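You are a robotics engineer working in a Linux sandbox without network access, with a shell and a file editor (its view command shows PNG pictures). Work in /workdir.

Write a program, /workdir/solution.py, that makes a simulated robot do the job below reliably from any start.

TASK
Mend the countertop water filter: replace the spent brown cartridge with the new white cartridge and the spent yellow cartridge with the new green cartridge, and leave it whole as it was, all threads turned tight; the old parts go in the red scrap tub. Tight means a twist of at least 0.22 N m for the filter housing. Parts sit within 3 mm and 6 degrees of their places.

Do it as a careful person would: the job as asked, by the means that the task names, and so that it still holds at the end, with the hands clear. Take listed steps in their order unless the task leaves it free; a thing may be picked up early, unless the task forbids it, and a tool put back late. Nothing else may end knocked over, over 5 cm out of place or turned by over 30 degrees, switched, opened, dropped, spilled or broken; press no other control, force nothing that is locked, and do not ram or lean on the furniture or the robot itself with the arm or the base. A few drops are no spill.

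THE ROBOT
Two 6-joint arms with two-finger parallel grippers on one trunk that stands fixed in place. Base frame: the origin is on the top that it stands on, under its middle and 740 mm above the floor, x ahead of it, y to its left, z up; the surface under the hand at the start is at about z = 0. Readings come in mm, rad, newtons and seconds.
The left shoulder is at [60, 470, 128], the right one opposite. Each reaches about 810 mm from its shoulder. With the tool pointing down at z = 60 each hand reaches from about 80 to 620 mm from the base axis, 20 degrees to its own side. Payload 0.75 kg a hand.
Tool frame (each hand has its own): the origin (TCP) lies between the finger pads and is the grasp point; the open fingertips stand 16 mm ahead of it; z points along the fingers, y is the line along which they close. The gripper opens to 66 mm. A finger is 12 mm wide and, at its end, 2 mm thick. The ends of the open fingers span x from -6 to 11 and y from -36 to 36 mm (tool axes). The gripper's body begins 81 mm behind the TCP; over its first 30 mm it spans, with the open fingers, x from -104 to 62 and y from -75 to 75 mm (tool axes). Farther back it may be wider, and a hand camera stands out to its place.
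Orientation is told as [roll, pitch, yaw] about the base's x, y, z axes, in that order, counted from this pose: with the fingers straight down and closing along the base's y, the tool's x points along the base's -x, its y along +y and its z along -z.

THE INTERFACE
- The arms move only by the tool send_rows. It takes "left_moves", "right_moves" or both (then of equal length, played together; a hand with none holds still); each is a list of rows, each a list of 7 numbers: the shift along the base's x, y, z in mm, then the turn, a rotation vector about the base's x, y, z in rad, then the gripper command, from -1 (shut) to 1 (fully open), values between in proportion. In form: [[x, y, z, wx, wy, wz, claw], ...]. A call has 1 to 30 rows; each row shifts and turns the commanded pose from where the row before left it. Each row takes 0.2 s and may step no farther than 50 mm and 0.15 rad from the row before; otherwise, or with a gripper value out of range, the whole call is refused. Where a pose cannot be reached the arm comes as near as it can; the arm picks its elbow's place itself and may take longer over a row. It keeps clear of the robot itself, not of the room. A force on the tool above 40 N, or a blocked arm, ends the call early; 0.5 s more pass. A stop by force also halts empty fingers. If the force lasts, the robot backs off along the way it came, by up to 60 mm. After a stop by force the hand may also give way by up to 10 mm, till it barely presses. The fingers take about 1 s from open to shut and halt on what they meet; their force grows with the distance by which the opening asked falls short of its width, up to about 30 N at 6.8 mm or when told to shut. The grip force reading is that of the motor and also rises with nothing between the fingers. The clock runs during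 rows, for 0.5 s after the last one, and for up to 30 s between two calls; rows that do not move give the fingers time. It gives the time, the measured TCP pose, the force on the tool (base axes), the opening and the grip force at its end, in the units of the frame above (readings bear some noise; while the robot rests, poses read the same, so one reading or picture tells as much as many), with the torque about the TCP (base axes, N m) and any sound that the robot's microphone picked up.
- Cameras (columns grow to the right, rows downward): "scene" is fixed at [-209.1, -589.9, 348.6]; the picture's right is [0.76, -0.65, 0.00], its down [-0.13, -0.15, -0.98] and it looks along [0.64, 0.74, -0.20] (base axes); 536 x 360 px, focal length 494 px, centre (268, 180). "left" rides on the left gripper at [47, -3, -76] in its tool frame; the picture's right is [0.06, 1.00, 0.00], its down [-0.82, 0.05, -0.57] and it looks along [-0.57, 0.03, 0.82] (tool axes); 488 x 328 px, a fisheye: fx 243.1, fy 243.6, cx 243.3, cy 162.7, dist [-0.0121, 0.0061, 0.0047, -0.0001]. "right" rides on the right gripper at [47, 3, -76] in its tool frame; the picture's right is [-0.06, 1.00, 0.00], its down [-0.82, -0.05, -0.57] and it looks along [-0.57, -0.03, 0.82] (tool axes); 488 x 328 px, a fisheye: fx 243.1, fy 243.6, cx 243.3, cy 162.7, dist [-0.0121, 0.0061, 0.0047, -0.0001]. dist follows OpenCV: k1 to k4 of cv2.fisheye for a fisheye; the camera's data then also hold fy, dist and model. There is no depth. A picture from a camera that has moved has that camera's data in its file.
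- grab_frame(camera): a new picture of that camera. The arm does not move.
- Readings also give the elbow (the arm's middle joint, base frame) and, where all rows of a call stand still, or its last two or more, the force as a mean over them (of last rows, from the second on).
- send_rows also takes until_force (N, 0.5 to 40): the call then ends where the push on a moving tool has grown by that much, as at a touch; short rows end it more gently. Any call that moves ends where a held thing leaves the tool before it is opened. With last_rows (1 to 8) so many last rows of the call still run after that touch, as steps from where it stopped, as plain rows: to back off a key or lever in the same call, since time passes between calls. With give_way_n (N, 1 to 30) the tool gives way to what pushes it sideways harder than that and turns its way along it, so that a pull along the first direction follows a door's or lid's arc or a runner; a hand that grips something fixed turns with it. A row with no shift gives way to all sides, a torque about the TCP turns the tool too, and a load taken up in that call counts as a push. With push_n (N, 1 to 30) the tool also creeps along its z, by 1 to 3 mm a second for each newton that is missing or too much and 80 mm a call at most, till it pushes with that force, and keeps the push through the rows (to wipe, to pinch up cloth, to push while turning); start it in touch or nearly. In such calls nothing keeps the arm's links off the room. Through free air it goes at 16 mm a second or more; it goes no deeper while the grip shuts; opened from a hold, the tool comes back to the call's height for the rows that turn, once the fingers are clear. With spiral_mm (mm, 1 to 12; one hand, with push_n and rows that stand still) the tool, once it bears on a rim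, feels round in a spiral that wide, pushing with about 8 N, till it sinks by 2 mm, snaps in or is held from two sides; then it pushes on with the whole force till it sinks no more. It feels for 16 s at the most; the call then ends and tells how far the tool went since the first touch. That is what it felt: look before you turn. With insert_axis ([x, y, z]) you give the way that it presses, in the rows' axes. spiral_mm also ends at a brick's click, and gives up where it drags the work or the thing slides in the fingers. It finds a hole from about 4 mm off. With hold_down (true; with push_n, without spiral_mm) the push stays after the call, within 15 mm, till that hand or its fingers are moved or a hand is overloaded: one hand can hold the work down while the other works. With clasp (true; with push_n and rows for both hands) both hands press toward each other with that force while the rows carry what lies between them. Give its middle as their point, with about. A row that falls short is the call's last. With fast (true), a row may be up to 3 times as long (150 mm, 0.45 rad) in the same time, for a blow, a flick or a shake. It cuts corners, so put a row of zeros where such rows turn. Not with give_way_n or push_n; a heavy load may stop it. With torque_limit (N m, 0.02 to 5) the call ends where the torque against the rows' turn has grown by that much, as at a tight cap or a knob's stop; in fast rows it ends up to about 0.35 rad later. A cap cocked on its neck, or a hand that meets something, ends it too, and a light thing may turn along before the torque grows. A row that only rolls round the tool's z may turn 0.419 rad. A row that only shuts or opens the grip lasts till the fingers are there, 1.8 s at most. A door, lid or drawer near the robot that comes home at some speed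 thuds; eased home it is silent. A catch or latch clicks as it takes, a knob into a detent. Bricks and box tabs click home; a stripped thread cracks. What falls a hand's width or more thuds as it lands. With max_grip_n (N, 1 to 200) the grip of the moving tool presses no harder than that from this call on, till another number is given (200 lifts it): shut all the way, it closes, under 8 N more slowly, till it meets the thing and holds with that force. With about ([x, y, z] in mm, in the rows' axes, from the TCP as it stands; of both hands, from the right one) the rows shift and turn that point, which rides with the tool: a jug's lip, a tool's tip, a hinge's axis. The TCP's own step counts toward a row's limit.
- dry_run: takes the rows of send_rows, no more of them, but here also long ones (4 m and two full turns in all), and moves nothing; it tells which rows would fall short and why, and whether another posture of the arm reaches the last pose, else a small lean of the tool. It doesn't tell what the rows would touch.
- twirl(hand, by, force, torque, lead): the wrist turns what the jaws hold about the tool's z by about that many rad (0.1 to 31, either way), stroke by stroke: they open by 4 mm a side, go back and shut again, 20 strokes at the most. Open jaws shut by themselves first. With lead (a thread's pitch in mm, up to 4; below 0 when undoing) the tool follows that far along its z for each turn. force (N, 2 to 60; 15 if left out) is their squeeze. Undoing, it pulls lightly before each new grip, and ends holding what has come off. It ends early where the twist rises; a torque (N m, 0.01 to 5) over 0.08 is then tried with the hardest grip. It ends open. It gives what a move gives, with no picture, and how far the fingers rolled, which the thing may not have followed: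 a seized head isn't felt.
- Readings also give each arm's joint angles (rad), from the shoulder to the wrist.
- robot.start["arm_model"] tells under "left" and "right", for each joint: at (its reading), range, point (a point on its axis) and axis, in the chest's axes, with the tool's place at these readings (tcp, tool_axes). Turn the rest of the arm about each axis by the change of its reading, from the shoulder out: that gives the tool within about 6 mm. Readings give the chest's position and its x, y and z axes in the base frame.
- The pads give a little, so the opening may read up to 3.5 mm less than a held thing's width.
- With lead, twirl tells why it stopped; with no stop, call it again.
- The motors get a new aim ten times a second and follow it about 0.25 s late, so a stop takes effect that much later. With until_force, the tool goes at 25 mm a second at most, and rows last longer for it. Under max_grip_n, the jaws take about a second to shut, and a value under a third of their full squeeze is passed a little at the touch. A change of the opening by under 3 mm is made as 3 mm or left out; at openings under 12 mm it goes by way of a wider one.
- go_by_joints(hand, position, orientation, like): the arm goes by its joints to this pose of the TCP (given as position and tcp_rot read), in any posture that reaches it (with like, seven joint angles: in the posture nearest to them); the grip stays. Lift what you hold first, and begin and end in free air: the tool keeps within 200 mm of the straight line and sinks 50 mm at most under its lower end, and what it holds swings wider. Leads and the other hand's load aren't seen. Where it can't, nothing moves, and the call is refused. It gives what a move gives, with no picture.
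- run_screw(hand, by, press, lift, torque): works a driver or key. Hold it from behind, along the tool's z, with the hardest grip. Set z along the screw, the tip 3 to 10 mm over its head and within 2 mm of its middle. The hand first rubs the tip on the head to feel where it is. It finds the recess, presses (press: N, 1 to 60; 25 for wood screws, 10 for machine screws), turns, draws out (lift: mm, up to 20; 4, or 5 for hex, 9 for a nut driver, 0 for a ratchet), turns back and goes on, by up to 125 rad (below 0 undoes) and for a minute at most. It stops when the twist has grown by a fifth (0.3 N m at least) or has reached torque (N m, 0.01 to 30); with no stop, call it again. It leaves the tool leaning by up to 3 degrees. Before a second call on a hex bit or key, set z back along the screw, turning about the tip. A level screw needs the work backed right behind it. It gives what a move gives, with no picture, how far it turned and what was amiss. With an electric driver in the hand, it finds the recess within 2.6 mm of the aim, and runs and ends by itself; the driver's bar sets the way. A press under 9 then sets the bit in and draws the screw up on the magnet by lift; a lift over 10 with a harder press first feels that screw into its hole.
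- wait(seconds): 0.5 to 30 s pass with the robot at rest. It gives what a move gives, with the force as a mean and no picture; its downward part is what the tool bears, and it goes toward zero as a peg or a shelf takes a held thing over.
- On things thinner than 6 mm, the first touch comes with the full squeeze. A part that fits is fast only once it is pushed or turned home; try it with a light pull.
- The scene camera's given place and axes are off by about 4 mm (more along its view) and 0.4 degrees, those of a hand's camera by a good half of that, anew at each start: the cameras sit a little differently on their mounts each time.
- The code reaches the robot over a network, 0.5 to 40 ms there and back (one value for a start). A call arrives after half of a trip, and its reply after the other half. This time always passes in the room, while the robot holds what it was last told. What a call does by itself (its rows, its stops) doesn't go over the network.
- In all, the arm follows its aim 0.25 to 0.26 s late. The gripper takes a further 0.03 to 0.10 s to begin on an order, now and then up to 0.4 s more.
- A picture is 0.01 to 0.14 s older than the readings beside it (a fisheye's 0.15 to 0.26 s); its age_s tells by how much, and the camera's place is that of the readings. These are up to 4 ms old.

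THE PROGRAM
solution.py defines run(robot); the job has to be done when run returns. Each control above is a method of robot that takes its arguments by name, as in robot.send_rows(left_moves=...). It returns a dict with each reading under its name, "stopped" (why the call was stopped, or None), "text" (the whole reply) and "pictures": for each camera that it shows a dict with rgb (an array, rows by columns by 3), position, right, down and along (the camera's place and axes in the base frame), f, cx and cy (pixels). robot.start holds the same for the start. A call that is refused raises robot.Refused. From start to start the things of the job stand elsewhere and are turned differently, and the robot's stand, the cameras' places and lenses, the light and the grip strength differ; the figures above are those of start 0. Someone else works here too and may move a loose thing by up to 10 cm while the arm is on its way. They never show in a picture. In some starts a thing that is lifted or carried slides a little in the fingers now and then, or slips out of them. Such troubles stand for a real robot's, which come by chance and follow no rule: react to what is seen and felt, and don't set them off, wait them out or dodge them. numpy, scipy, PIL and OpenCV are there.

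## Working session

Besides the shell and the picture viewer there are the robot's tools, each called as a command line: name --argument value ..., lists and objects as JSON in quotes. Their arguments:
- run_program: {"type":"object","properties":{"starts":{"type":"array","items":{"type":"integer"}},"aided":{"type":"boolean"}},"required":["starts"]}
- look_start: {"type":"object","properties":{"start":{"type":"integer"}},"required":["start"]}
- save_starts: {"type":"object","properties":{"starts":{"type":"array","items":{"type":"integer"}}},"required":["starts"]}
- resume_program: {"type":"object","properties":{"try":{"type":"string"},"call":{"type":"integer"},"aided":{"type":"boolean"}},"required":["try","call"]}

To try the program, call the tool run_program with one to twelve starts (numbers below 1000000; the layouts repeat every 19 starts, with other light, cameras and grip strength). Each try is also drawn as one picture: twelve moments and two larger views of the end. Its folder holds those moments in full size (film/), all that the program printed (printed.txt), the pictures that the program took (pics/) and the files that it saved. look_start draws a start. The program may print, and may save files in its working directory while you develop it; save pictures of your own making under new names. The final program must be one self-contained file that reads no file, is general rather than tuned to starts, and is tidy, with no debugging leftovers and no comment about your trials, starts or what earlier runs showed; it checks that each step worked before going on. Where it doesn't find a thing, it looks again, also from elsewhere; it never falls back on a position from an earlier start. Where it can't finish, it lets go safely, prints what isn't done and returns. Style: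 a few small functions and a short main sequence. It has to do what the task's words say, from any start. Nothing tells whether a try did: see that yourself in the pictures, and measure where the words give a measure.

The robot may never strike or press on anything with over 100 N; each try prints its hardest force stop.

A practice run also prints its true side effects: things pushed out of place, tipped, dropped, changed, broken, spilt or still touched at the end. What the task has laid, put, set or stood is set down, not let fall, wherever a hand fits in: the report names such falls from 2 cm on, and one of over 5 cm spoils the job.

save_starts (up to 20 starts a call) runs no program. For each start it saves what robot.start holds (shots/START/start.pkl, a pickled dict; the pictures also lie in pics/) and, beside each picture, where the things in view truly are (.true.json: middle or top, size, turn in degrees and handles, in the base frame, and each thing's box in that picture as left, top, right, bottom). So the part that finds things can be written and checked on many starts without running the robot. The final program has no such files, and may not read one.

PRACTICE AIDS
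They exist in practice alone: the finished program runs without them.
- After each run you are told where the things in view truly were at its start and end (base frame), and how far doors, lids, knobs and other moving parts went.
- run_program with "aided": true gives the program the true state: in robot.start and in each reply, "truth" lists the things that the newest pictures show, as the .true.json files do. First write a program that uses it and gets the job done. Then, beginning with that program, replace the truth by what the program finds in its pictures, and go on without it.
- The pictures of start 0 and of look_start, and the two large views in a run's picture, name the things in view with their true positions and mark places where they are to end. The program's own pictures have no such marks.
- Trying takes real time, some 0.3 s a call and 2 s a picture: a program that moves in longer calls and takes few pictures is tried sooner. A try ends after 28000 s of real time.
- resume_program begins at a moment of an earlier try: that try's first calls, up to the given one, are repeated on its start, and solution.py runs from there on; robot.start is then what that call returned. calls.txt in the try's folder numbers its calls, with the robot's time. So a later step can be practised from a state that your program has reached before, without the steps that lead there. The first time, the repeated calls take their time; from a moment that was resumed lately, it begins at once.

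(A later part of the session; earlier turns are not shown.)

run_program --starts '[0]' --aided true

```text
start 0: the program ran to its end; ended at 33 s after 38 calls; force stops 0; side effects: none; picture: runs/002_start0/film.png
truly, at the start (base frame, mm): red seal middle [350.0, 65.0, 40.0], turned -90.0 degrees; white cartridge middle [222.0, -16.0, 48.0], turned -75.0 degrees; red seal middle [350.0, -20.0, 40.0], turned -90.0 degrees; black cartridge middle [350.0, -20.0, 86.0], turned -90.0 degrees; red seal middle [350.0, -105.0, 40.0], turned -90.0 degrees; green cartridge middle [124.0, 45.0, 48.0], turned 168.0 degrees; filter housing middle [350.0, 65.0, 98.0], turned -90.0 degrees; filter housing middle [350.0, -20.0, 98.0], turned -90.0 degrees; filter housing middle [350.0, -105.0, 98.0], turned -90.0 degrees; filter spout middle [350.0, -215.0, 125.0], turned -90.0 degrees; spent brown cartridge middle [350.0, 65.0, 86.0], turned -90.0 degrees; spent yellow cartridge middle [350.0, -105.0, 86.0], turned -90.0 degrees; red scrap tub top [419.0, 275.0, 4.0], turned -106.0 degrees; filter base middle [350.0, -41.0, 30.0], turned -90.0 degrees; seal board middle [490.0, -190.0, 13.0], turned -90.0 degrees; red scrap tub middle [419.0, 275.0, 20.0], turned -106.0 degrees
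truly, at the end (base frame, mm): red seal middle [350.0, 65.0, 40.0], turned -90.0 degrees; white cartridge middle [222.0, -16.0, 48.0], turned -75.0 degrees; red seal middle [350.0, -20.0, 40.0], turned -90.0 degrees; black cartridge middle [350.0, -20.0, 86.0], turned -90.0 degrees; red seal middle [350.0, -105.0, 40.0], turned -90.0 degrees; green cartridge middle [124.0, 45.0, 48.0], turned 168.0 degrees; filter housing middle [350.0, 65.0, 98.0], turned -90.0 degrees; filter housing middle [350.0, -20.0, 98.0], turned -90.0 degrees; filter housing middle [350.0, -105.0, 98.0], turned -90.0 degrees; filter spout middle [350.0, -215.0, 125.0], turned -90.0 degrees; spent brown cartridge middle [350.0, 65.0, 86.0], turned -90.0 degrees; spent yellow cartridge middle [350.0, -105.0, 86.0], turned -90.0 degrees; red scrap tub top [419.0, 275.0, 4.0], turned -106.0 degrees; filter base middle [350.0, -41.0, 30.0], turned -90.0 degrees; red scrap tub middle [419.0, 275.0, 20.0], turned -106.0 degrees; seal board middle [490.0, -190.0, 13.0], turned -90.0 degrees
(row 1: the arm is stretched; short by 177.0 mm and 0.0 rad; no clear posture reaches the last pose from here)', 'left hand would fall short': 'row 1 (row 1: the arm is stretched; short by 177.0 mm and 0.0 rad; no clear posture reaches the last pose from here)', 'truth': [{'name': 'red seal', 'centre': [350.0, 65.0, 40.0], 'size': [56.0, 56.0, 4.0], 'yaw': -90.0, 'tilt': 0, 'foot_top_z': [38.0, 42.0]}, {'name': 'white cartridge', 'centre': [222.0, -16.0, 48.0], 'size': [33.0, 33.0, 95.0], 'yaw': -75.0, 'tilt': 0, 'foot_top_z': [0.0, 95.0]}, {'name': 'red seal', 'centre': [350.0, -20.0, 40.0], 'size': [56.0, 56.0, 4.0], 'yaw': -90.0, 'tilt': 0, 'foot_top_z': [38.0, 42.0]}, {'name': 'black cartridge', 'centre': [350.0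, -20.0, 86.0], 'size': [33.0, 33.0, 95.0], 'yaw': -90.0, 'tilt': 0, 'foot_top_z': [38.0, 133.0]}, {'name': 'red seal', 'centre': [350.0, -105.0, 40.0], 'size': [56.0, 56.0, 4.0], 'yaw': -90.0, 'tilt': 0, 'foot_top_z': [38.0, 42.0]}, {'name': 'green cartridge', 'centre': [124.0, 45.0, 48.0], 'size': [33.0, 33.0, 95.0], 'yaw': 168.0, 'tilt': 0, 'foot_top_z': [0.0, 95.0]}, {'name': 'filter housing', 'centre': [350.0, 65.0, 98.0], 'size': [54.0, 54.0, 112.0], 'yaw': -90.0, 'tilt': 0, 'foot_top_z': [42.0, 154.0]}, {'name': 'filter housing', 'centre': [350.0, -20.0, 98.0], 'size': [54.0, 54.0, 112.0], 'yaw': -90.0, 'tilt': 0, 'foot_top_z': [42.0, 154.0]}, {'name': 'filter housing', 'centre': [350.0, -105.0, 98.0], 'size': [54.0, 54.0, 112.0], 'yaw': -90.0, 'tilt': 0, 'foot_top_z': [42.0, 154.0]}, {'name': 'filter spout', 'centre': [350.0, -215.0, 125.0], 'size': [85.0, 20.0, 166.0], 'yaw': -90.0, 'tilt': 0, 'foot_top_z': [42.0, 208.0]}, {'name': 'spent brown cartridge', 'centre': [350.0, 65.0, 86.0], 'size': [33.0, 33.0, 95.0], 'yaw': -90.0, 'tilt': 0, 'foot_top_z': [38.0, 133.0]}, {'name': 'spent yellow cartridge', 'centre': [350.0, -105.0, 86.0], 'size': [33.0, 33.0, 95.0], 'yaw': -90.0, 'tilt': 0, 'foot_top_z': [38.0, 133.0]}, {'name': 'red scrap tub', 'top': [419.0, 275.0, 4.0], 'size': [152.0, 117.0], 'yaw': -106.0}, {'name': 'filter base', 'centre': [350.0, -41.0, 30.0], 'size': [348.0, 110.0, 60.0], 'yaw': -90.0, 'tilt': 0, 'foot_top_z': [0.0, 60.0]}, {'name': 'red scrap tub', 'centre': [419.0, 275.0, 20.0], 'size': [160.0, 125.0, 40.0], 'yaw': -106.0, 'tilt': 0, 'foot_top_z': [0.0, 40.0]}, {'name': 'seal board', 'centre': [490.0, -190.0, 13.0], 'size': [290.0, 80.0, 26.0], 'yaw': -90.0, 'tilt': 0, 'foot_top_z': [0.0, 26.0]}], 'pictures': {}}
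```

```bash
cd /workdir; ls runs/002_start0 runs/002_start0/pics | head -40; cut -c1-330 runs/002_start0/printed.txt | sed 's/left_//g; s/finger_gap/gap/; s/gripper_force/gf/' | grep -v "^\[{" | head -90
```

```text
runs/002_start0:
calls.txt
film
film.png
log.pkl
pics
printed.txt
solution.py

runs/002_start0/pics:
000_left.json
000_left.png
000_right.json
000_right.png
000_scene.json
000_scene.png
003_left.json
003_left.png
005_left.json
005_left.png
008_left.json
008_left.png
030_left.json
030_left.png
032_left.json
032_left.png
035_left.json
035_left.png
038_left.json
038_left.png
040_left.json
040_left.png
043_left.json
043_left.png
dict_keys(['stopped', 'text', 'time_s', 'position', 'tcp_rot', 'force', 'ft_torque', 'gap', 'gf', 'joint angles', 'elbow', 'right_position', 'right_tcp_rot', 'right_force', 'right_ft_torque', 'right_finger_gap', 'right_gripper_force', 'right_joint angles', 'right_elbow', 
['Refused', 'start']
## mv [0. 0. 0.] [0. 0. 0.] 1 [] None
    time_s: 0.8 | position: [315.3, 160.5, 264.1] | tcp_rot: [0.016, 0.016, -0.005] | force: [-0.8, 0.7, -0.1] | mean force: [-2.86, 3.69, -3.11] | ft_torque: [0.16, 0.05, 0.06] | gap: 66.1 | gf: 0.0 | joint angles: [0.88, 0.171, 0.0, 1.232, 0.003, 1.761, 0.874] | left jo
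## mv [0. 0. 0.] [0. 0. 0.] 1 [] None
    time_s: 1.5 | position: [315.4, 160.3, 264.1] | tcp_rot: [0.014, 0.016, -0.005] | force: [2.4, -2.4, 0.3] | mean force: [0.92, -1.49, 1.17] | ft_torque: [0.14, 0.04, 0.05] | gap: 66.1 | gf: 0.1 | joint angles: [0.88, 0.171, 0.0, 1.232, 0.003, 1.759, 0.874] | left join
## grab ['left'] None
    taken
## mv [ 34.4 -95.3 -44. ] [0. 0. 0.] 1 [] None
    time_s: 3.0 | position: [350.4, 68.0, 217.9] | tcp_rot: [0.016, 0.016, -0.005] | force: [-9.8, 13.5, -7.9] | ft_torque: [-0.12, -0.09, -0.12] | gap: 66.1 | gf: 0.2 | joint angles: [0.944, 0.55, 0.0, 0.803, 0.003, 1.812, 0.937] | left joints allow a turn about the tool's z 
dict_keys(['stopped', 'text', 'time_s', 'position', 'tcp_rot', 'force', 'ft_torque', 'gap', 'gf', 'joint angles', 'elbow', 'right_position', 'right_tcp_rot', 'right_force', 'right_ft_torque', 'right_finger_gap', 'right_gripper_force', 'right_joint angles', 'right_elbow', 
## grab ['left'] None
    taken
## mv [0. 0. 0.] [0. 0. 0.] 1 [] None
    time_s: 3.7 | position: [350.6, 67.3, 217.9] | tcp_rot: [0.016, 0.014, -0.005] | force: [-10.1, 14.0, -7.0] | mean force: [-9.71, 14.39, -7.1] | ft_torque: [-0.08, -0.08, -0.13] | gap: 66.1 | gf: 0.0 | joint angles: [0.944, 0.553, 0.0, 0.798, 0.003, 1.813, 0.937] | le
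## mv [  0.   0. -30.] [0. 0. 0.] 1 [] None
    time_s: 4.6 | position: [351.9, 65.5, 179.9] | tcp_rot: [0.026, 0.023, -0.006] | force: [11.1, -15.2, 3.1] | ft_torque: [0.11, 0.04, -0.14] | gap: 66.1 | gf: 0.0 | joint angles: [0.944, 0.548, 0.0, 0.932, 0.003, 1.696, 0.937] | left joints allow a turn about the tool's z o
## grab ['left'] None
    taken
## mv [2. 0. 0.] [0. 0. 0.] 1 [] None
    time_s: 5.4 | position: [351.5, 66.1, 180.2] | tcp_rot: [0.028, 0.024, -0.005] | force: [-2.4, 3.5, -4.7] | ft_torque: [-0.13, -0.1, -0.02] | gap: 66.1 | gf: 0.1 | joint angles: [0.944, 0.546, 0.0, 0.935, 0.003, 1.696, 0.937] | left joints allow a turn about the tool's z o
## mv [2. 0. 0.] [0. 0. 0.] 1 [] None
    time_s: 6.1 | position: [351.8, 65.4, 181.7] | tcp_rot: [0.024, 0.022, -0.005] | force: [-5.5, 6.9, -5.3] | ft_torque: [-0.05, -0.08, 0.11] | gap: 66.1 | gf: 0.1 | joint angles: [0.944, 0.546, 0.0, 0.93, 0.003, 1.698, 0.937] | left joints allow a turn about the tool's z of
## mv [2. 0. 0.] [0. 0. 0.] 1 [] None
    time_s: 6.9 | position: [352.3, 65.0, 184.2] | tcp_rot: [0.021, 0.019, -0.005] | force: [-7.6, 8.1, -5.0] | ft_torque: [-0.07, -0.1, 0.12] | gap: 66.1 | gf: 0.1 | joint angles: [0.944, 0.546, 0.0, 0.923, 0.003, 1.702, 0.937] | left joints allow a turn about the tool's z of
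## mv [-2.  0.  0.] [0. 0. 0.] 1 [] None
    time_s: 7.6 | position: [352.3, 64.4, 184.9] | tcp_rot: [0.019, 0.018, -0.005] | force: [1.3, -2.6, -0.2] | ft_torque: [0.07, 0.04, 0.04] | gap: 66.1 | gf: 0.1 | joint angles: [0.944, 0.546, 0.0, 0.92, 0.003, 1.703, 0.937] | left joints allow a turn about the tool's z of: 
## mv [-2.  0.  0.] [0. 0. 0.] 1 [] None
    time_s: 8.3 | position: [352.4, 64.3, 185.0] | tcp_rot: [0.019, 0.018, -0.005] | force: [6.5, -8.4, 3.2] | ft_torque: [0.12, 0.04, -0.02] | gap: 66.1 | gf: 0.0 | joint angles: [0.944, 0.546, 0.0, 0.92, 0.003, 1.702, 0.937] | left joints allow a turn about the tool's z of: 
## mv [-2.  0.  0.] [0. 0. 0.] 1 [] None
    time_s: 9.0 | position: [352.1, 65.3, 182.0] | tcp_rot: [0.024, 0.021, -0.005] | force: [10.9, -13.3, 3.8] | ft_torque: [0.07, 0.04, -0.09] | gap: 66.1 | gf: 0.0 | joint angles: [0.944, 0.546, 0.0, 0.93, 0.003, 1.696, 0.937] | left joints allow a turn about the tool's z of
## mv [0. 2. 0.] [0. 0. 0.] 1 [] None
    time_s: 9.8 | position: [351.0, 66.6, 180.3] | tcp_rot: [0.026, 0.023, -0.005] | force: [10.8, -14.8, 3.9] | ft_torque: [0.11, 0.07, -0.06] | gap: 66.1 | gf: 0.1 | joint angles: [0.944, 0.541, 0.0, 0.944, 0.003, 1.691, 0.937] | left joints allow a turn about the tool's z o
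## mv [0. 2. 0.] [0. 0. 0.] 1 [] None
    time_s: 10.5 | position: [350.2, 67.9, 180.8] | tcp_rot: [0.026, 0.023, -0.005] | force: [10.4, -15.3, 4.3] | ft_torque: [0.1, 0.05, 0.01] | gap: 66.1 | gf: 0.0 | joint angles: [0.944, 0.534, 0.0, 0.956, 0.003, 1.688, 0.937] | left joints allow a turn about the tool's z of
## mv [0. 2. 0.] [0. 0. 0.] 1 [] None
    time_s: 11.2 | position: [349.2, 69.4, 180.2] | tcp_rot: [0.026, 0.023, -0.005] | force: [9.9, -15.0, 4.0] | ft_torque: [0.14, 0.05, 0.08] | gap: 66.1 | gf: 0.1 | joint angles: [0.944, 0.525, 0.0, 0.972, 0.003, 1.679, 0.937] | left joints allow a turn about the tool's z of
## mv [ 0. -2.  0.] [0. 0. 0.] 1 [] None
    time_s: 11.9 | position: [349.2, 69.4, 180.3] | tcp_rot: [0.026, 0.023, -0.005] | force: [0.6, -0.7, -2.1] | ft_torque: [-0.06, -0.08, 0.03] | gap: 66.1 | gf: 0.1 | joint angles: [0.944, 0.525, 0.0, 0.972, 0.003, 1.679, 0.937] | left joints allow a turn about the tool's z 
## mv [ 0. -2.  0.] [0. 0. 0.] 1 [] None
    time_s: 12.6 | position: [349.3, 68.8, 184.1] | tcp_rot: [0.023, 0.021, -0.005] | force: [-6.0, 8.9, -6.1] | ft_torque: [-0.07, -0.11, 0.01] | gap: 66.1 | gf: 0.1 | joint angles: [0.944, 0.525, 0.0, 0.96, 0.003, 1.688, 0.937] | left joints allow a turn about the tool's z o
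## mv [ 0. -2.  0.] [0. 0. 0.] 1 [] None
    time_s: 13.3 | position: [350.2, 67.7, 188.5] | tcp_rot: [0.016, 0.016, -0.005] | force: [-8.6, 13.6, -5.8] | ft_torque: [-0.11, -0.11, -0.07] | gap: 66.1 | gf: 0.0 | joint angles: [0.944, 0.525, 0.0, 0.946, 0.003, 1.693, 0.937] | left joints allow a turn about the tool's 
## mv [0. 0. 2.] [0. 0. 0.] 1 [] None
    time_s: 14.1 | position: [350.2, 67.9, 190.0] | tcp_rot: [0.016, 0.016, -0.005] | force: [-9.1, 13.1, -5.5] | ft_torque: [-0.13, -0.1, -0.08] | gap: 66.1 | gf: 0.0 | joint angles: [0.944, 0.525, 0.0, 0.939, 0.003, 1.7, 0.937] | left joints allow a turn about the tool's z o
## mv [0. 0. 2.] [0. 0. 0.] 1 [] None
    time_s: 14.8 | position: [350.3, 67.6, 192.3] | tcp_rot: [0.016, 0.016, -0.005] | force: [-9.0, 11.9, -6.5] | ft_torque: [-0.07, -0.11, -0.06] | gap: 66.1 | gf: 0.0 | joint angles: [0.944, 0.527, 0.0, 0.927, 0.003, 1.709, 0.937] | left joints allow a turn about the tool's 
## mv [0. 0. 2.] [0. 0. 0.] 1 [] None
    time_s: 15.5 | position: [350.4, 67.6, 194.2] | tcp_rot: [0.016, 0.016, -0.005] | force: [-9.0, 13.5, -6.4] | ft_torque: [-0.1, -0.13, -0.06] | gap: 66.1 | gf: 0.1 | joint angles: [0.944, 0.529, 0.0, 0.918, 0.003, 1.716, 0.939] | left joints allow a turn about the tool's z
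## mv [0. 0. 2.] [0. 0. 0.] 1 [] None
    time_s: 16.2 | position: [350.1, 68.0, 194.3] | tcp_rot: [0.017, 0.018, -0.005] | force: [-8.0, 10.7, -6.1] | ft_torque: [-0.1, -0.11, -0.06] | gap: 66.1 | gf: 0.0 | joint angles: [0.944, 0.531, 0.0, 0.916, 0.003, 1.719, 0.939] | left joints allow a turn about the tool's z
## mv [0. 0. 2.] [0. 0. 0.] 1 [] None
    time_s: 16.9 | position: [350.2, 67.7, 197.8] | tcp_rot: [0.016, 0.016, -0.005] | force: [-8.8, 12.9, -6.6] | ft_torque: [-0.09, -0.1, -0.07] | gap: 66.1 | gf: 0.0 | joint angles: [0.944, 0.531, 0.0, 0.902, 0.003, 1.73, 0.939] | left joints allow a turn about the tool's z 
## mv [  0.   0. -10.] [0. 0. 0.] 1 [] None
    time_s: 17.6 | position: [351.0, 66.3, 187.9] | tcp_rot: [0.014, 0.014, -0.005] | force: [4.9, -5.8, 3.7] | ft_torque: [0.14, 0.03, -0.11] | gap: 66.1 | gf: 0.0 | joint angles: [0.944, 0.531, 0.0, 0.935, 0.003, 1.695, 0.939] | left joints allow a turn about the tool's z of
## grab ['left'] None
    taken
## mv [0. 0. 0.] [0.  0.  0.8] 1 [] None
    time_s: 19.8 | position: [351.7, 66.2, 187.0] | tcp_rot: [0.017, -0.003, 0.791] | force: [4.6, -6.4, 4.0] | ft_torque: [0.14, 0.02, -0.1] | gap: 66.1 | gf: 0.0 | joint angles: [0.944, 0.531, 0.0, 0.939, 0.0, 1.689, 1.735] | left joints allow a turn about the tool's z of: [
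## grab ['left'] None
    taken
## mv [0. 0. 0.] [0.  0.  0.8] 1 [] None
    time_s: 21.9 | position: [351.9, 66.8, 186.7] | tcp_rot: [0.011, -0.019, 1.593] | force: [3.0, -4.7, 2.2] | ft_torque: [0.16, 0.02, -0.11] | gap: 66.1 | gf: 0.1 | joint angles: [0.946, 0.531, 0.0, 0.939, -0.002, 1.691, 2.538] | left joints allow a turn about the tool's z o
## grab ['left'] None
    taken
## mv [0. 0. 0.] [ 0.   0.  -2.4] 1 [] None
    time_s: 27.2 | position: [350.5, 67.1, 186.8] | tcp_rot: [0.003, 0.026, -0.794] | force: [-2.0, 3.9, -1.7] | ft_torque: [0.02, 0.02, 0.15] | gap: 66.1 | gf: 0.0 | joint angles: [0.946, 0.531, 0.0, 0.939, 0.002, 1.698, 0.152] | left joints allow a turn about the tool's z of
## grab ['left'] None
    taken
## mv [0. 0. 0.] [ 0.   0.  -0.8] 1 [] None
    time_s: 29.3 | position: [350.4, 67.0, 186.8] | tcp_rot: [-0.017, 0.019, -1.593] | force: [-1.7, 3.3, -0.7] | ft_torque: [0.06, 0.02, 0.08] | gap: 66.1 | gf: 0.0 | joint angles: [0.946, 0.531, 0.0, 0.939, 0.002, 1.698, -0.648] | left joints allow a turn about the tool's z 
## grab ['left'] None
    taken
## mv [0. 0. 0.] [0.  0.  1.6] 1 [] None
    time_s: 33.2 | position: [350.6, 67.1, 186.9] | tcp_rot: [0.021, 0.014, -0.009] | force: [-3.5, 5.9, -1.1] | ft_torque: [-0.11, 0.0, -0.13] | gap: 66.1 | gf: 0.1 | joint angles: [0.946, 0.532, 0.0, 0.937, 0.0, 1.698, 0.937] | left joints allow a turn about the tool's z of:
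## grab ['left'] None
    taken
{'stopped': None, 'text': 'left hand would fall short: row 1 (row 1: the arm is stretched; short by 177.0 mm and 0.0 rad; no clear posture reaches the last pose from here)', 'left hand would fall short': 'row 1 (row 1: the arm is stretched; short by 177.0 mm and 0.0 rad; no clear posture reaches the last pose from here)', 'truth
```

```bash
cd /workdir; cat > mont.py <<'EOF'
import sys,cv2,numpy as np,glob
def mont(files,out,cols=3,scale=1.0,crop=None):
    ims=[]
    for f in files:
        im=cv2.imread(f) if isinstance(f,str) else f
        if crop: im=im[crop[1]:crop[3],crop[0]:crop[2]]
        im=cv2.resize(im,None,fx=scale,fy=scale,interpolation=cv2.INTER_CUBIC if scale>1 else cv2.INTER_AREA)
        if isinstance(f,str): cv2.putText(im,f.split('/')[-1][:-4],(4,14),0,0.45,(0,255,255),1)
        ims.append(im)
    h=max(i.shape[0] for i in ims);w=max(i.shape[1] for i in ims)
    ims=[np.pad(i,((0,h-i.shape[0]),(0,w-i.shape[1]),(0,0))) for i in ims]
    while len(ims)%cols: ims.append(np.zeros_like(ims[0]))
    cv2.imwrite(out,np.vstack([np.hstack(ims[i:i+cols]) for i in range(0,len(ims),cols)]))
if __name__=='__main__':
    cols=int(sys.argv[1]);scale=float(sys.argv[2])
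    mont(sys.argv[3:],'v/m.png',cols,scale)
EOF
python3 mont.py 3 1.2 runs/002_start0/pics/0{05,08,32,35,38,40}_left.png; grep -m1 -A1 "mv \[ 34" runs/002_start0/printed.txt | cut -c300-; cat runs/002_start0/calls.txt | head -8 | cut -c1-200
```

```text
llow a turn about the tool's z of: [4.014, -2.094]
1 0.8 s send_rows
2 1.5 s send_rows
3 1.5 s grab_frame
4 3.0 s send_rows
5 3.0 s grab_frame
6 3.7 s send_rows
7 4.6 s send_rows
8 4.7 s grab_frame
```

View /workdir/v/m.png

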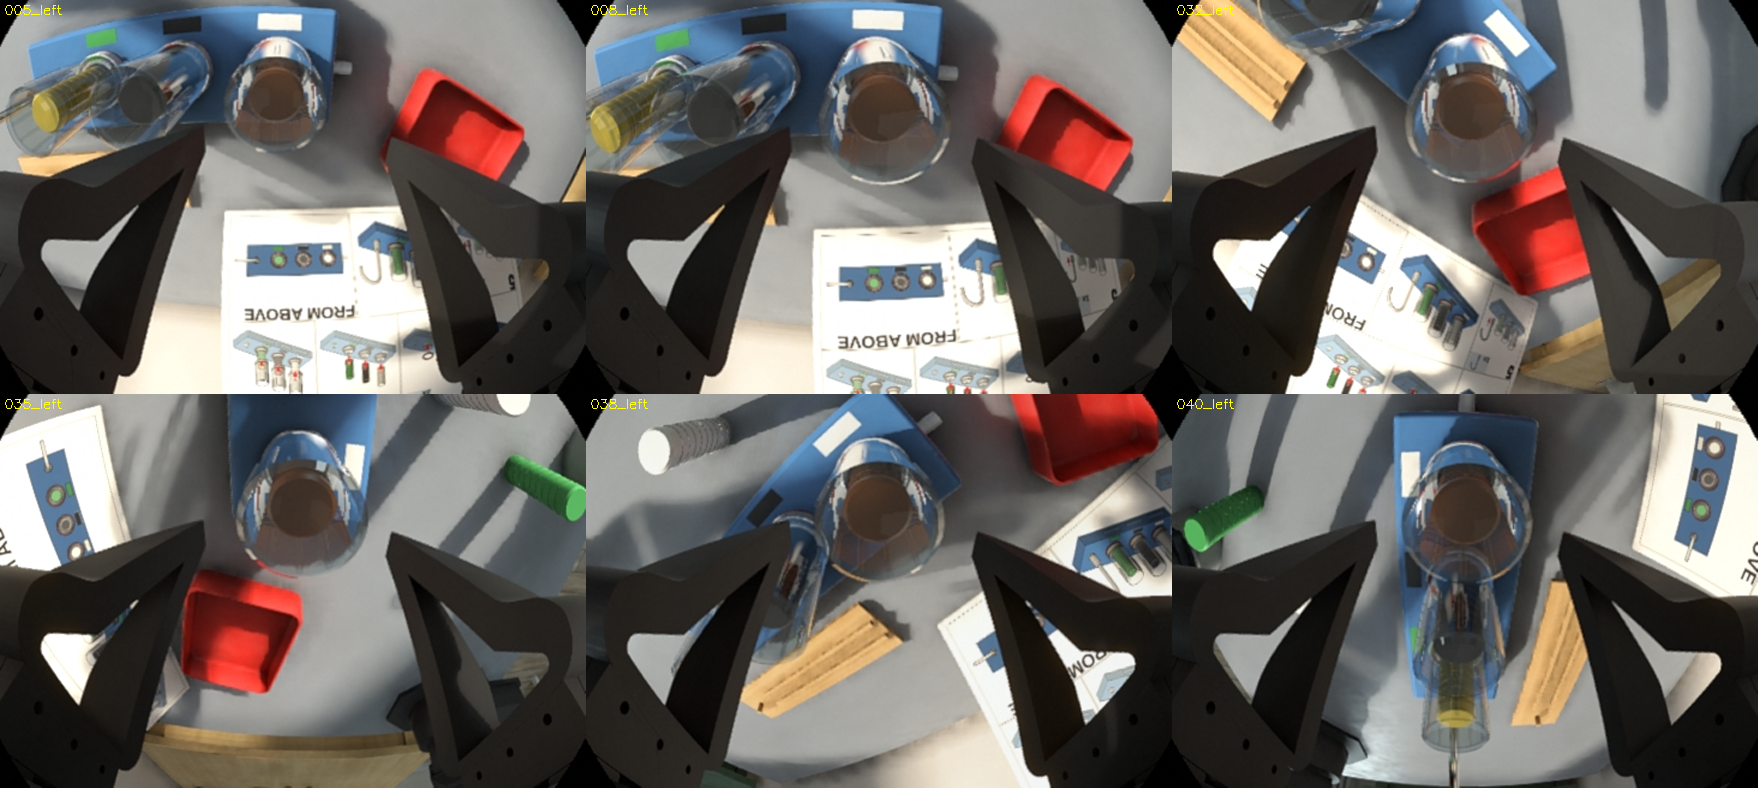

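```bash
cd /workdir; cat > dev.py <<'EOF'
import numpy as np, json, pickle, cv2
from scipy.spatial.transform import Rotation as Rot
from scipy.optimize import least_squares
np.set_printoptions(precision=2,suppress=True,linewidth=160)
def camR(p): 
    R=np.array([p['right'],p['down'],p['along']],float).T
    u,_,v=np.linalg.svd(R); return u@v
def proj(p,R,c,X):
    Y=(np.asarray(X,float)-c)@R
    if p.get('model')=='fisheye':
        r=np.hypot(Y[...,0],Y[...,1])+1e-9; th=np.arctan2(r,Y[...,2]); k=p['dist']
        d=th*(1+k[0]*th**2+k[1]*th**4+k[2]*th**6+k[3]*th**8)/r
        return np.stack([p['cx']+p['f']*d*Y[...,0],p['cy']+p['fy']*d*Y[...,1]],-1)
    return np.stack([p['cx']+p['f']*Y[...,0]/Y[...,2],p['cy']+p['f']*Y[...,1]/Y[...,2]],-1)
def corners(t):
    s=np.array(t['size'])/2
    c=np.array([[a,b,d] for a in(-1,1) for b in(-1,1) for d in(-1,1)])*s
    return Rot.from_euler('z',t['yaw'],degrees=True).apply(c)+t['centre']
EOF
python3 -c "
from dev import *
L=pickle.load(open('runs/002_start0/log.pkl','rb'))
print(L[2][1].keys(), L[2][1]['truth'][:1], L[2][1]['pictures']['left'].keys())
for i in [0,3]:
  s=pickle.load(open(f'shots/{i}/start.pkl','rb'))
  for c in ['scene','right','left']:
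    p=s['pictures'][c]; T=json.load(open(f'shots/{i}/pics/000_{c}.true.json'))['things']
    print(c)
    for t in T:
        if 'box' in t:
            u=proj(p,camR(p),p['position'],corners(t))
            print('  ',t['name'],t['box'],np.r_[u.min(0),u.max(0)].round(0))
  break
"
```

```text
dict_keys(['stopped', 'text', 'taken', 'truth', 'pictures']) [{'name': 'red seal', 'centre': [350.0, 65.0, 40.0], 'size': [56.0, 56.0, 4.0], 'yaw': -90.0, 'tilt': 0, 'foot_top_z': [38.0, 42.0]}] dict_keys(['position', 'right', 'down', 'along', 'f', 'cx', 'cy', 'fy', 'dist', 'model', 'age_s', 'rgb'])
scene
   red seal [246, 251, 277, 257] [245. 242. 288. 259.]
   white cartridge [220, 246, 242, 312] [221. 243. 252. 313.]
   red seal [277, 264, 310, 271] [275. 254. 322. 273.]
   black cartridge [284, 208, 304, 260] [285. 207. 313. 269.]
   red seal [313, 278, 349, 287] [311. 268. 362. 290.]
   green cartridge [142, 250, 167, 317] [145. 247. 176. 318.]
   filter housing [246, 187, 277, 255] [245. 185. 287. 257.]
   filter housing [277, 195, 311, 269] [276. 193. 322. 271.]
   filter housing [313, 205, 352, 285] [312. 202. 363. 287.]
   filter spout [364, 186, 418, 297] [366. 179. 434. 313.]
   spent brown cartridge [252, 199, 271, 247] [253. 198. 279. 256.]
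   spent yellow cartridge [321, 219, 344, 275] [321. 217. 353. 285.]
   filter base [240, 241, 410, 338] [220. 226. 418. 341.]
   seal board [349, 261, 530, 338] [347. 251. 536. 337.]
   red scrap tub [188, 208, 253, 249] [191. 208. 269. 251.]
right
   red seal [373, 55, 414, 103] [377.  59. 418. 104.]
   white cartridge [312, -64, 395, 1] [320. -52. 389.  -9.]
   red seal [313, 51, 361, 100] [317.  54. 364. 101.]
   black cartridge [325, 63, 389, 123] [326.  64. 394. 125.]
   red seal [245, 51, 291, 94] [245.  53. 295. 101.]
   green cartridge [355, -100, 416, -60] [ 363. -127.  433.  -67.]
   filter housing [375, 56, 472, 145] [379.  61. 479. 146.]
   filter housing [313, 51, 410, 136] [318.  55. 419. 147.]
   filter housing [241, 52, 315, 146] [244.  55. 322. 149.]
   filter spout [80, 71, 210, 155] [ 56.  72. 212. 177.]
   spent brown cartridge [387, 67, 452, 126] [386.  69. 457. 127.]
   spent yellow cartridge [253, 62, 297, 123] [255.  63. 301. 125.]
   filter base [164, 21, 439, 130] [165.  35. 451. 131.]
   seal board [159, 134, 307, 183] [119. 136. 312. 192.]
   red scrap tub [419, 68, 506, 157] [425.  77. 507. 169.]
left
   red seal [145, 52, 189, 97] [143.  57. 188. 100.]
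   white cartridge [54, -47, 136, 17] [ 65. -32. 131.   7.]
   red seal [91, 57, 130, 100] [ 89.  61. 129. 102.]
   black cartridge [58, 68, 118, 123] [ 57.  70. 121. 123.]
   red seal [48, 63, 80, 92] [ 47.  67.  81. 105.]
   green cartridge [103, -110, 179, -60] [ 115. -121.  176.  -68.]
   filter housing [106, 53, 187, 121] [101.  59. 186. 141.]
   filter housing [39, 57, 129, 139] [ 36.  62. 127. 140.]
   filter housing [-5, 64, 78, 143] [ -6.  68.  79. 140.]
   filter spout [-33, 86, 32, 141] [-69.  86.  36. 152.]
   spent brown cartridge [124, 63, 179, 116] [122.  66. 179. 121.]
   spent yellow cartridge [12, 74, 69, 127] [ 12.  75.  74. 125.]
   filter base [4, 19, 222, 129] [  5.  34. 221. 127.]
   seal board [10, 129, 76, 149] [  6. 133. 126. 179.]
   red scrap tub [252, 64, 378, 171] [249.  67. 378. 179.]
```

```bash
cd /workdir; cat > exp.py <<'EOF'
import numpy as np, pickle
from scipy.spatial.transform import Rotation as Rot
np.set_printoptions(precision=2,suppress=True,linewidth=200)
SKIP=('time_s','left_','right_','chest','left joints','right joints')
class E:
    def __init__(s,robot,hand='left',names=()):
        s.robot=robot; s.h=hand; s.r=robot.start; s.log=[]; s.names=names; s.g=1; s.truth=robot.start.get('truth')
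    def rec(s,tag,r):
        s.log.append((tag,r)); h=s.h
        if r.get('truth'): s.truth=r['truth']
        if h+'_position' in r:
            s.r=r
            extra=' | '.join(l for l in r['text'].split('\n') if not l.startswith(SKIP))
            print(f"#{len(s.log)} {tag} t={r['time_s']} p={r[h+'_position']} r={r[h+'_tcp_rot']} F={r[h+'_force']} T={r[h+'_ft_torque']} gap={r[h+'_finger_gap']} gf={r[h+'_gripper_force']} j6={r[h+'_joint angles'][-1]} {r['stopped'] or ''} {extra}")
        return r
    def p(s): return np.array(s.r[s.h+'_position'])
    def mv(s,d,w=(0,0,0),g=None,n=None,still=0,**k):
        if g is not None: s.g=g
        d=np.array(d,float);w=np.array(w,float)
        n=n or int(max(1,np.ceil(np.linalg.norm(d)/25),np.ceil(np.linalg.norm(w)/0.12)))
        rows=[[*(d/n),*(w/n),s.g]]*n+[[0,0,0,0,0,0,s.g]]*still
        return s.rec(f'mv {d.round(1)} {w.round(2)} {s.g} {k or ""}',s.robot.send_rows(**{s.h+'_moves':rows},**k))
    def to(s,p,**k): return s.mv(np.array(p)-s.p(),**k)
    def twirl(s,**k): return s.rec(f'twirl {k}',s.robot.twirl(hand=s.h,**k))
    def pic(s,cam=None):
        r=s.rec('pic',s.robot.grab_frame(camera=cam or s.h))
        for t in r.get('truth',[]):
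            if 'centre' in t and any(t['name']==n and (y is None or abs(t['centre'][1]-y)<42) for n,y in s.names): print('      ',t['name'],t['centre'],t['yaw'],t['tilt'])
        return r
    def save(s): pickle.dump(s.log,open('log.pkl','wb'))
EOF
cat > body.py <<'EOF'
def run(robot):
    e=E(robot,'left',[('filter housing',65),('spent brown cartridge',None),('filter base',None),('red seal',65)])
    e.to([350,65,200]); e.mv([0,0,-52]); e.pic()
    e.mv([0,0,0],g=-1,max_grip_n=20); e.pic()
    for i in range(6):
        r=e.twirl(by=-3,force=30,lead=-3); e.pic()
        if r['left_finger_gap']<57: break
    e.save()
EOF
cat exp.py body.py > solution.py
```

```text
(no output)
```

run_program --starts '[0]' --aided true

```text
start 0: the program ran to its end; ended at 124 s after 11 calls; force stops 0; side effects: none; picture: runs/003_start0/film.png
truly, at the start (base frame, mm): red seal middle [350.0, 65.0, 40.0], turned -90.0 degrees; white cartridge middle [222.0, -16.0, 48.0], turned -75.0 degrees; red seal middle [350.0, -20.0, 40.0], turned -90.0 degrees; black cartridge middle [350.0, -20.0, 86.0], turned -90.0 degrees; red seal middle [350.0, -105.0, 40.0], turned -90.0 degrees; green cartridge middle [124.0, 45.0, 48.0], turned 168.0 degrees; filter housing middle [350.0, 65.0, 98.0], turned -90.0 degrees; filter housing middle [350.0, -20.0, 98.0], turned -90.0 degrees; filter housing middle [350.0, -105.0, 98.0], turned -90.0 degrees; filter spout middle [350.0, -215.0, 125.0], turned -90.0 degrees; spent brown cartridge middle [350.0, 65.0, 86.0], turned -90.0 degrees; spent yellow cartridge middle [350.0, -105.0, 86.0], turned -90.0 degrees; red scrap tub top [419.0, 275.0, 4.0], turned -106.0 degrees; filter base middle [350.0, -41.0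, 30.0], turned -90.0 degrees; seal board middle [490.0, -190.0, 13.0], turned -90.0 degrees; red scrap tub middle [419.0, 275.0, 20.0], turned -106.0 degrees
truly, at the end (base frame, mm): red seal middle [350.0, 65.0, 40.0], turned -90.0 degrees; white cartridge middle [222.0, -16.0, 48.0], turned -75.0 degrees; red seal middle [350.0, -20.0, 40.0], turned -90.0 degrees; black cartridge middle [350.0, -20.0, 86.0], turned -90.0 degrees; red seal middle [350.0, -105.0, 40.0], turned -90.0 degrees; green cartridge middle [124.0, 45.0, 48.0], turned 168.0 degrees; filter housing middle [350.0, 65.0, 99.0], turned 11.0 degrees; filter housing middle [350.0, -20.0, 98.0], turned -90.0 degrees; filter housing middle [350.0, -105.0, 98.0], turned -90.0 degrees; filter spout middle [350.0, -215.0, 125.0], turned -90.0 degrees; spent brown cartridge middle [350.0, 65.0, 86.0], turned -90.0 degrees; spent yellow cartridge middle [350.0, -105.0, 86.0], turned -90.0 degrees; filter base middle [350.0, -41.0, 30.0], turned -90.0 degrees; red scrap tub middle [419.0, 275.0, 20.0], turned -106.0 degrees; seal board middle [490.0, -190.0, 13.0], turned -90.0 degrees; leaflet middle [624.0, 215.0, 133.0], turned -87.0 degrees
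#1 mv [ 34.4 -95.3 -64. ] [0. 0. 0.] 1  t=1.5 p=[349.7, 69.7, 198.2] r=[0.018, 0.016, -0.007] F=[-8.0, 13.3, -6.0] T=[-0.07, -0.11, -0.07] gap=66.1 gf=0.0 j6=0.937  
#2 mv [  0.   0. -52.] [0. 0. 0.] 1  t=2.6 p=[350.9, 67.3, 144.9] r=[0.018, 0.016, -0.007] F=[5.5, -6.8, 3.1] T=[0.12, 0.03, -0.1] gap=66.1 gf=0.1 j6=0.937  
       red seal [350.0, 65.0, 40.0] -90.0 0
       filter housing [350.0, 65.0, 98.0] -90.0 0
       spent brown cartridge [350.0, 65.0, 86.0] -90.0 0
       filter base [350.0, -41.0, 30.0] -90.0 0
#4 mv [0. 0. 0.] [0. 0. 0.] -1 {'max_grip_n': 20} t=4.0 p=[350.9, 66.5, 143.5] r=[0.014, 0.012, -0.007] F=[4.7, -4.6, -0.3] T=[0.11, -0.07, -0.06] gap=53.6 gf=17.5 j6=0.937  
       red seal [350.0, 65.0, 40.0] -90.0 0
       filter housing [350.0, 65.0, 98.0] -90.0 0
       spent brown cartridge [350.0, 65.0, 86.0] -90.0 0
       filter base [350.0, -41.0, 30.0] -90.0 0
#6 twirl {'by': -3, 'force': 30, 'lead': -3} t=71.1 p=[349.8, 66.3, 137.3] r=[0.012, -0.024, 2.114] F=[1.1, -3.6, 0.8] T=[0.15, 0.0, 0.05] gap=66.1 gf=0.0 j6=3.056  fingers rolled: -1.798 | strokes: 5
       red seal [350.0, 65.0, 40.0] -90.0 0
       filter housing [350.0, 65.0, 99.0] 10.0 0
       spent brown cartridge [350.0, 65.0, 86.0] -90.0 0
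       filter base [350.0, -41.0, 30.0] -90.0 0
#8 twirl {'by': -3, 'force': 30, 'lead': -3} t=120.8 p=[348.9, 67.0, 170.7] r=[0.028, -0.039, 2.114] F=[-4.1, 4.8, -5.0] T=[-0.06, -0.13, -0.15] gap=66.1 gf=0.0 j6=3.054 the force on the tool changed by as much as was asked; the commanded pose is now the measured one stopped: the force on the tool changed by as much as was asked; the commanded pose is now the measured one | fingers rolled: -0.035 | strokes: 2
       red seal [350.0, 65.0, 40.0] -90.0 0
       filter housing [350.0, 65.0, 99.0] 11.0 0
       spent brown cartridge [350.0, 65.0, 86.0] -90.0 0
       filter base [350.0, -41.0, 30.0] -90.0 0
#10 twirl {'by': -3, 'force': 30, 'lead': -3} t=123.7 p=[349.8, 66.8, 173.9] r=[0.028, -0.029, 2.116] F=[2.2, -3.1, 0.4] T=[0.05, 0.09, -0.13] gap=0.0 gf=22.5 j6=3.054 the jaws are shut, and hold nothing fingers rolled: 0.0 | strokes: 0 | stopped: the jaws are shut, and hold nothing
       red seal [350.0, 65.0, 40.0] -90.0 0
       filter housing [350.0, 65.0, 99.0] 11.0 0
       spent brown cartridge [350.0, 65.0, 86.0] -90.0 0
       filter base [350.0, -41.0, 30.0] -90.0 0
```

```bash
cd /workdir; cat $(ls -d runs/* | tail -1)/printed.txt
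```

```text
#1 mv [ 34.4 -95.3 -64. ] [0. 0. 0.] 1  t=1.5 p=[349.7, 69.7, 198.2] r=[0.018, 0.016, -0.007] F=[-8.0, 13.3, -6.0] T=[-0.07, -0.11, -0.07] gap=66.1 gf=0.0 j6=0.937  
#2 mv [  0.   0. -52.] [0. 0. 0.] 1  t=2.6 p=[350.9, 67.3, 144.9] r=[0.018, 0.016, -0.007] F=[5.5, -6.8, 3.1] T=[0.12, 0.03, -0.1] gap=66.1 gf=0.1 j6=0.937  
       red seal [350.0, 65.0, 40.0] -90.0 0
       filter housing [350.0, 65.0, 98.0] -90.0 0
       spent brown cartridge [350.0, 65.0, 86.0] -90.0 0
       filter base [350.0, -41.0, 30.0] -90.0 0
#4 mv [0. 0. 0.] [0. 0. 0.] -1 {'max_grip_n': 20} t=4.0 p=[350.9, 66.5, 143.5] r=[0.014, 0.012, -0.007] F=[4.7, -4.6, -0.3] T=[0.11, -0.07, -0.06] gap=53.6 gf=17.5 j6=0.937  
       red seal [350.0, 65.0, 40.0] -90.0 0
       filter housing [350.0, 65.0, 98.0] -90.0 0
       spent brown cartridge [350.0, 65.0, 86.0] -90.0 0
       filter base [350.0, -41.0, 30.0] -90.0 0
#6 twirl {'by': -3, 'force': 30, 'lead': -3} t=71.1 p=[349.8, 66.3, 137.3] r=[0.012, -0.024, 2.114] F=[1.1, -3.6, 0.8] T=[0.15, 0.0, 0.05] gap=66.1 gf=0.0 j6=3.056  fingers rolled: -1.798 | strokes: 5
       red seal [350.0, 65.0, 40.0] -90.0 0
       filter housing [350.0, 65.0, 99.0] 10.0 0
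       spent brown cartridge [350.0, 65.0, 86.0] -90.0 0
       filter base [350.0, -41.0, 30.0] -90.0 0
#8 twirl {'by': -3, 'force': 30, 'lead': -3} t=120.8 p=[348.9, 67.0, 170.7] r=[0.028, -0.039, 2.114] F=[-4.1, 4.8, -5.0] T=[-0.06, -0.13, -0.15] gap=66.1 gf=0.0 j6=3.054 the force on the tool changed by as much as was asked; the commanded pose is now the measured one stopped: the force on the tool changed by as much as was asked; the commanded pose is now the measured one | fingers rolled: -0.035 | strokes: 2
       red seal [350.0, 65.0, 40.0] -90.0 0
       filter housing [350.0, 65.0, 99.0] 11.0 0
       spent brown cartridge [350.0, 65.0, 86.0] -90.0 0
       filter base [350.0, -41.0, 30.0] -90.0 0
#10 twirl {'by': -3, 'force': 30, 'lead': -3} t=123.7 p=[349.8, 66.8, 173.9] r=[0.028, -0.029, 2.116] F=[2.2, -3.1, 0.4] T=[0.05, 0.09, -0.13] gap=0.0 gf=22.5 j6=3.054 the jaws are shut, and hold nothing fingers rolled: 0.0 | strokes: 0 | stopped: the jaws are shut, and hold nothing
       red seal [350.0, 65.0, 40.0] -90.0 0
       filter housing [350.0, 65.0, 99.0] 11.0 0
       spent brown cartridge [350.0, 65.0, 86.0] -90.0 0
       filter base [350.0, -41.0, 30.0] -90.0 0
```

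```bash
cd /workdir; cat > body.py <<'EOF'
def run(robot):
    e=E(robot,'left',[('filter housing',65)])
    e.to([350,65,200]); e.mv([0,0,0],[0,0,-3.6],n=10); e.mv([0,0,-56]); e.pic()
    for s in range(3):
        e.mv([0,0,0],g=-1,max_grip_n=200)
        for i in range(5):
            e.mv([0,0,0.6],[0,0,1.1]); e.pic()
        e.mv([0,0,10]); e.pic()
        z=[t['centre'][2] for t in e.truth if t['name']=='filter housing' and t['centre'][1]>30][0]
        e.mv([0,0,10]); e.pic()
        z2=[t['centre'][2] for t in e.truth if t['name']=='filter housing' and t['centre'][1]>30][0]
        if z2-z>3: break
        e.mv([0,0,-20]); e.mv([0,0,0],g=1); e.mv([0,0,0],[0,0,-5.5],n=15)
    e.save()
EOF
cat exp.py body.py > solution.py
```

```text
(no output)
```

run_program --starts '[0]' --aided true

```text
start 0: the program ran to its end; ended at 21 s after 19 calls; force stops 0; side effects: wf housing0 is still touched; picture: runs/004_start0/film.png
truly, at the start (base frame, mm): red seal middle [350.0, 65.0, 40.0], turned -90.0 degrees; white cartridge middle [222.0, -16.0, 48.0], turned -75.0 degrees; red seal middle [350.0, -20.0, 40.0], turned -90.0 degrees; black cartridge middle [350.0, -20.0, 86.0], turned -90.0 degrees; red seal middle [350.0, -105.0, 40.0], turned -90.0 degrees; green cartridge middle [124.0, 45.0, 48.0], turned 168.0 degrees; filter housing middle [350.0, 65.0, 98.0], turned -90.0 degrees; filter housing middle [350.0, -20.0, 98.0], turned -90.0 degrees; filter housing middle [350.0, -105.0, 98.0], turned -90.0 degrees; filter spout middle [350.0, -215.0, 125.0], turned -90.0 degrees; spent brown cartridge middle [350.0, 65.0, 86.0], turned -90.0 degrees; spent yellow cartridge middle [350.0, -105.0, 86.0], turned -90.0 degrees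; red scrap tub top [419.0, 275.0, 4.0], turned -106.0 degrees; filter base middle [350.0, -41.0, 30.0], turned -90.0 degrees; seal board middle [490.0, -190.0, 13.0], turned -90.0 degrees; red scrap tub middle [419.0, 275.0, 20.0], turned -106.0 degrees
truly, at the end (base frame, mm): red seal middle [343.0, 67.0, 49.0], turned -88.0 degrees; white cartridge middle [222.0, -16.0, 48.0], turned -75.0 degrees; red seal middle [345.0, -18.0, 46.0], turned -88.0 degrees; black cartridge middle [345.0, -20.0, 92.0], turned -88.0 degrees; red seal middle [347.0, -103.0, 43.0], turned -88.0 degrees; green cartridge middle [124.0, 45.0, 48.0], turned 168.0 degrees; filter housing middle [343.0, 65.0, 110.0], turned -132.0 degrees; filter housing middle [345.0, -20.0, 104.0], turned -88.0 degrees; filter housing middle [347.0, -105.0, 101.0], turned -88.0 degrees; filter spout middle [350.0, -215.0, 125.0], turned -88.0 degrees; spent brown cartridge middle [343.0, 65.0, 94.0], turned -88.0 degrees; spent yellow cartridge middle [347.0, -105.0, 89.0], turned -88.0 degrees; red scrap tub top [419.0, 275.0, 4.0], turned -106.0 degrees; filter base middle [346.0, -39.0, 35.0], turned -88.0 degrees; red scrap tub middle [419.0, 275.0, 20.0], turned -106.0 degrees; seal board middle [490.0, -190.0, 13.0], turned -90.0 degrees
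#1 mv [ 34.4 -95.3 -64. ] [0. 0. 0.] 1  t=1.6 p=[349.8, 69.7, 198.8] r=[0.016, 0.016, -0.007] F=[-8.0, 13.4, -6.0] T=[-0.07, -0.11, -0.07] gap=66.1 gf=0.0 j6=0.937  
#2 mv [0. 0. 0.] [ 0.   0.  -3.6] 1  t=4.1 p=[350.9, 67.9, 198.5] r=[-0.016, -0.024, 2.695] F=[-7.9, 12.4, -5.6] T=[-0.07, -0.08, 0.1] gap=66.1 gf=0.1 j6=-2.644  
#3 mv [  0.   0. -56.] [0. 0. 0.] 1  t=5.2 p=[350.8, 66.8, 136.3] r=[-0.02, -0.03, 2.684] F=[9.2, -11.5, 1.6] T=[0.06, 0.08, 0.09] gap=66.1 gf=0.0 j6=-2.653  
       filter housing [350.0, 65.0, 98.0] -90.0 0
#5 mv [0. 0. 0.] [0. 0. 0.] -1 {'max_grip_n': 200} t=6.6 p=[350.3, 66.0, 135.1] r=[-0.016, -0.028, 2.682] F=[10.1, -14.6, 2.6] T=[0.25, 0.05, 0.17] gap=52.9 gf=29.4 j6=-2.655  
#6 mv [0.  0.  0.6] [0.  0.  1.1] -1  t=9.1 p=[350.5, 66.7, 135.5] r=[-0.035, 0.001, -2.512] F=[5.9, -6.0, 0.5] T=[0.19, 0.26, -0.12] gap=52.9 gf=29.5 j6=-1.566  
       filter housing [350.0, 65.0, 99.0] -27.0 0
#8 mv [0.  0.  0.6] [0.  0.  1.1] -1  t=11.7 p=[349.8, 67.5, 135.8] r=[-0.023, 0.031, -1.407] F=[1.2, -0.6, -0.2] T=[-0.28, 0.41, -0.16] gap=52.6 gf=28.8 j6=-0.463  
       filter housing [350.0, 65.0, 99.0] 37.0 0
#10 mv [0.  0.  0.6] [0.  0.  1.1] -1  t=14.2 p=[349.0, 66.7, 136.5] r=[0.012, 0.036, -0.312] F=[7.7, -8.6, 1.3] T=[-0.52, 0.31, -0.18] gap=52.7 gf=29.0 j6=0.63  
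       filter housing [350.0, 65.0, 100.0] 100.0 0
#12 mv [0.  0.  0.6] [0.  0.  1.1] -1  t=16.7 p=[348.8, 65.8, 137.3] r=[0.035, 0.003, 0.783] F=[-1.4, 3.1, -2.6] T=[0.16, 0.41, -0.15] gap=52.6 gf=28.7 j6=1.728  
       filter housing [350.0, 65.0, 100.0] 164.0 0
#14 mv [0.  0.  0.6] [0.  0.  1.1] -1  t=19.2 p=[348.0, 65.6, 137.8] r=[0.017, -0.032, 1.883] F=[-2.4, 4.7, -8.9] T=[-0.48, 0.31, -0.18] gap=52.4 gf=27.9 j6=2.831  
       filter housing [348.0, 65.0, 101.0] -133.0 1
#16 mv [ 0.  0. 10.] [0. 0. 0.] -1  t=20.0 p=[344.3, 65.8, 139.1] r=[0.024, -0.054, 1.883] F=[-11.6, 13.6, -19.5] T=[-0.22, -0.16, -0.03] gap=52.4 gf=28.5 j6=2.838  
       filter housing [344.0, 65.0, 102.0] -132.0 0
#18 mv [ 0.  0. 10.] [0. 0. 0.] -1  t=20.8 p=[342.9, 64.6, 146.6] r=[0.026, -0.058, 1.88] F=[-11.3, 13.0, -21.6] T=[-0.18, -0.19, -0.09] gap=52.4 gf=28.1 j6=2.838  
       filter housing [343.0, 65.0, 110.0] -132.0 2
```

```bash
cd /workdir; cat > body.py <<'EOF'
def run(robot):
    e=E(robot,'left',[('filter housing',65)])
    e.to([350,65,200]); e.mv([0,0,0],[0,0,-3.6],n=10); e.mv([0,0,-56]); e.pic()
    for s in range(4):
        e.mv([0,0,0],g=-1,max_grip_n=200)
        for i in range(3):
            e.mv([0,0,1.0],[0,0,5.5/3],n=5); e.pic()
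        if s==3: break
        e.mv([0,0,0],g=1); e.mv([0,0,0],[0,0,-5.5],n=15)
    for i in range(4):
        e.mv([0,0,4]); e.pic()
    e.save()
EOF
cat exp.py body.py > solution.py
```

```text
(no output)
```

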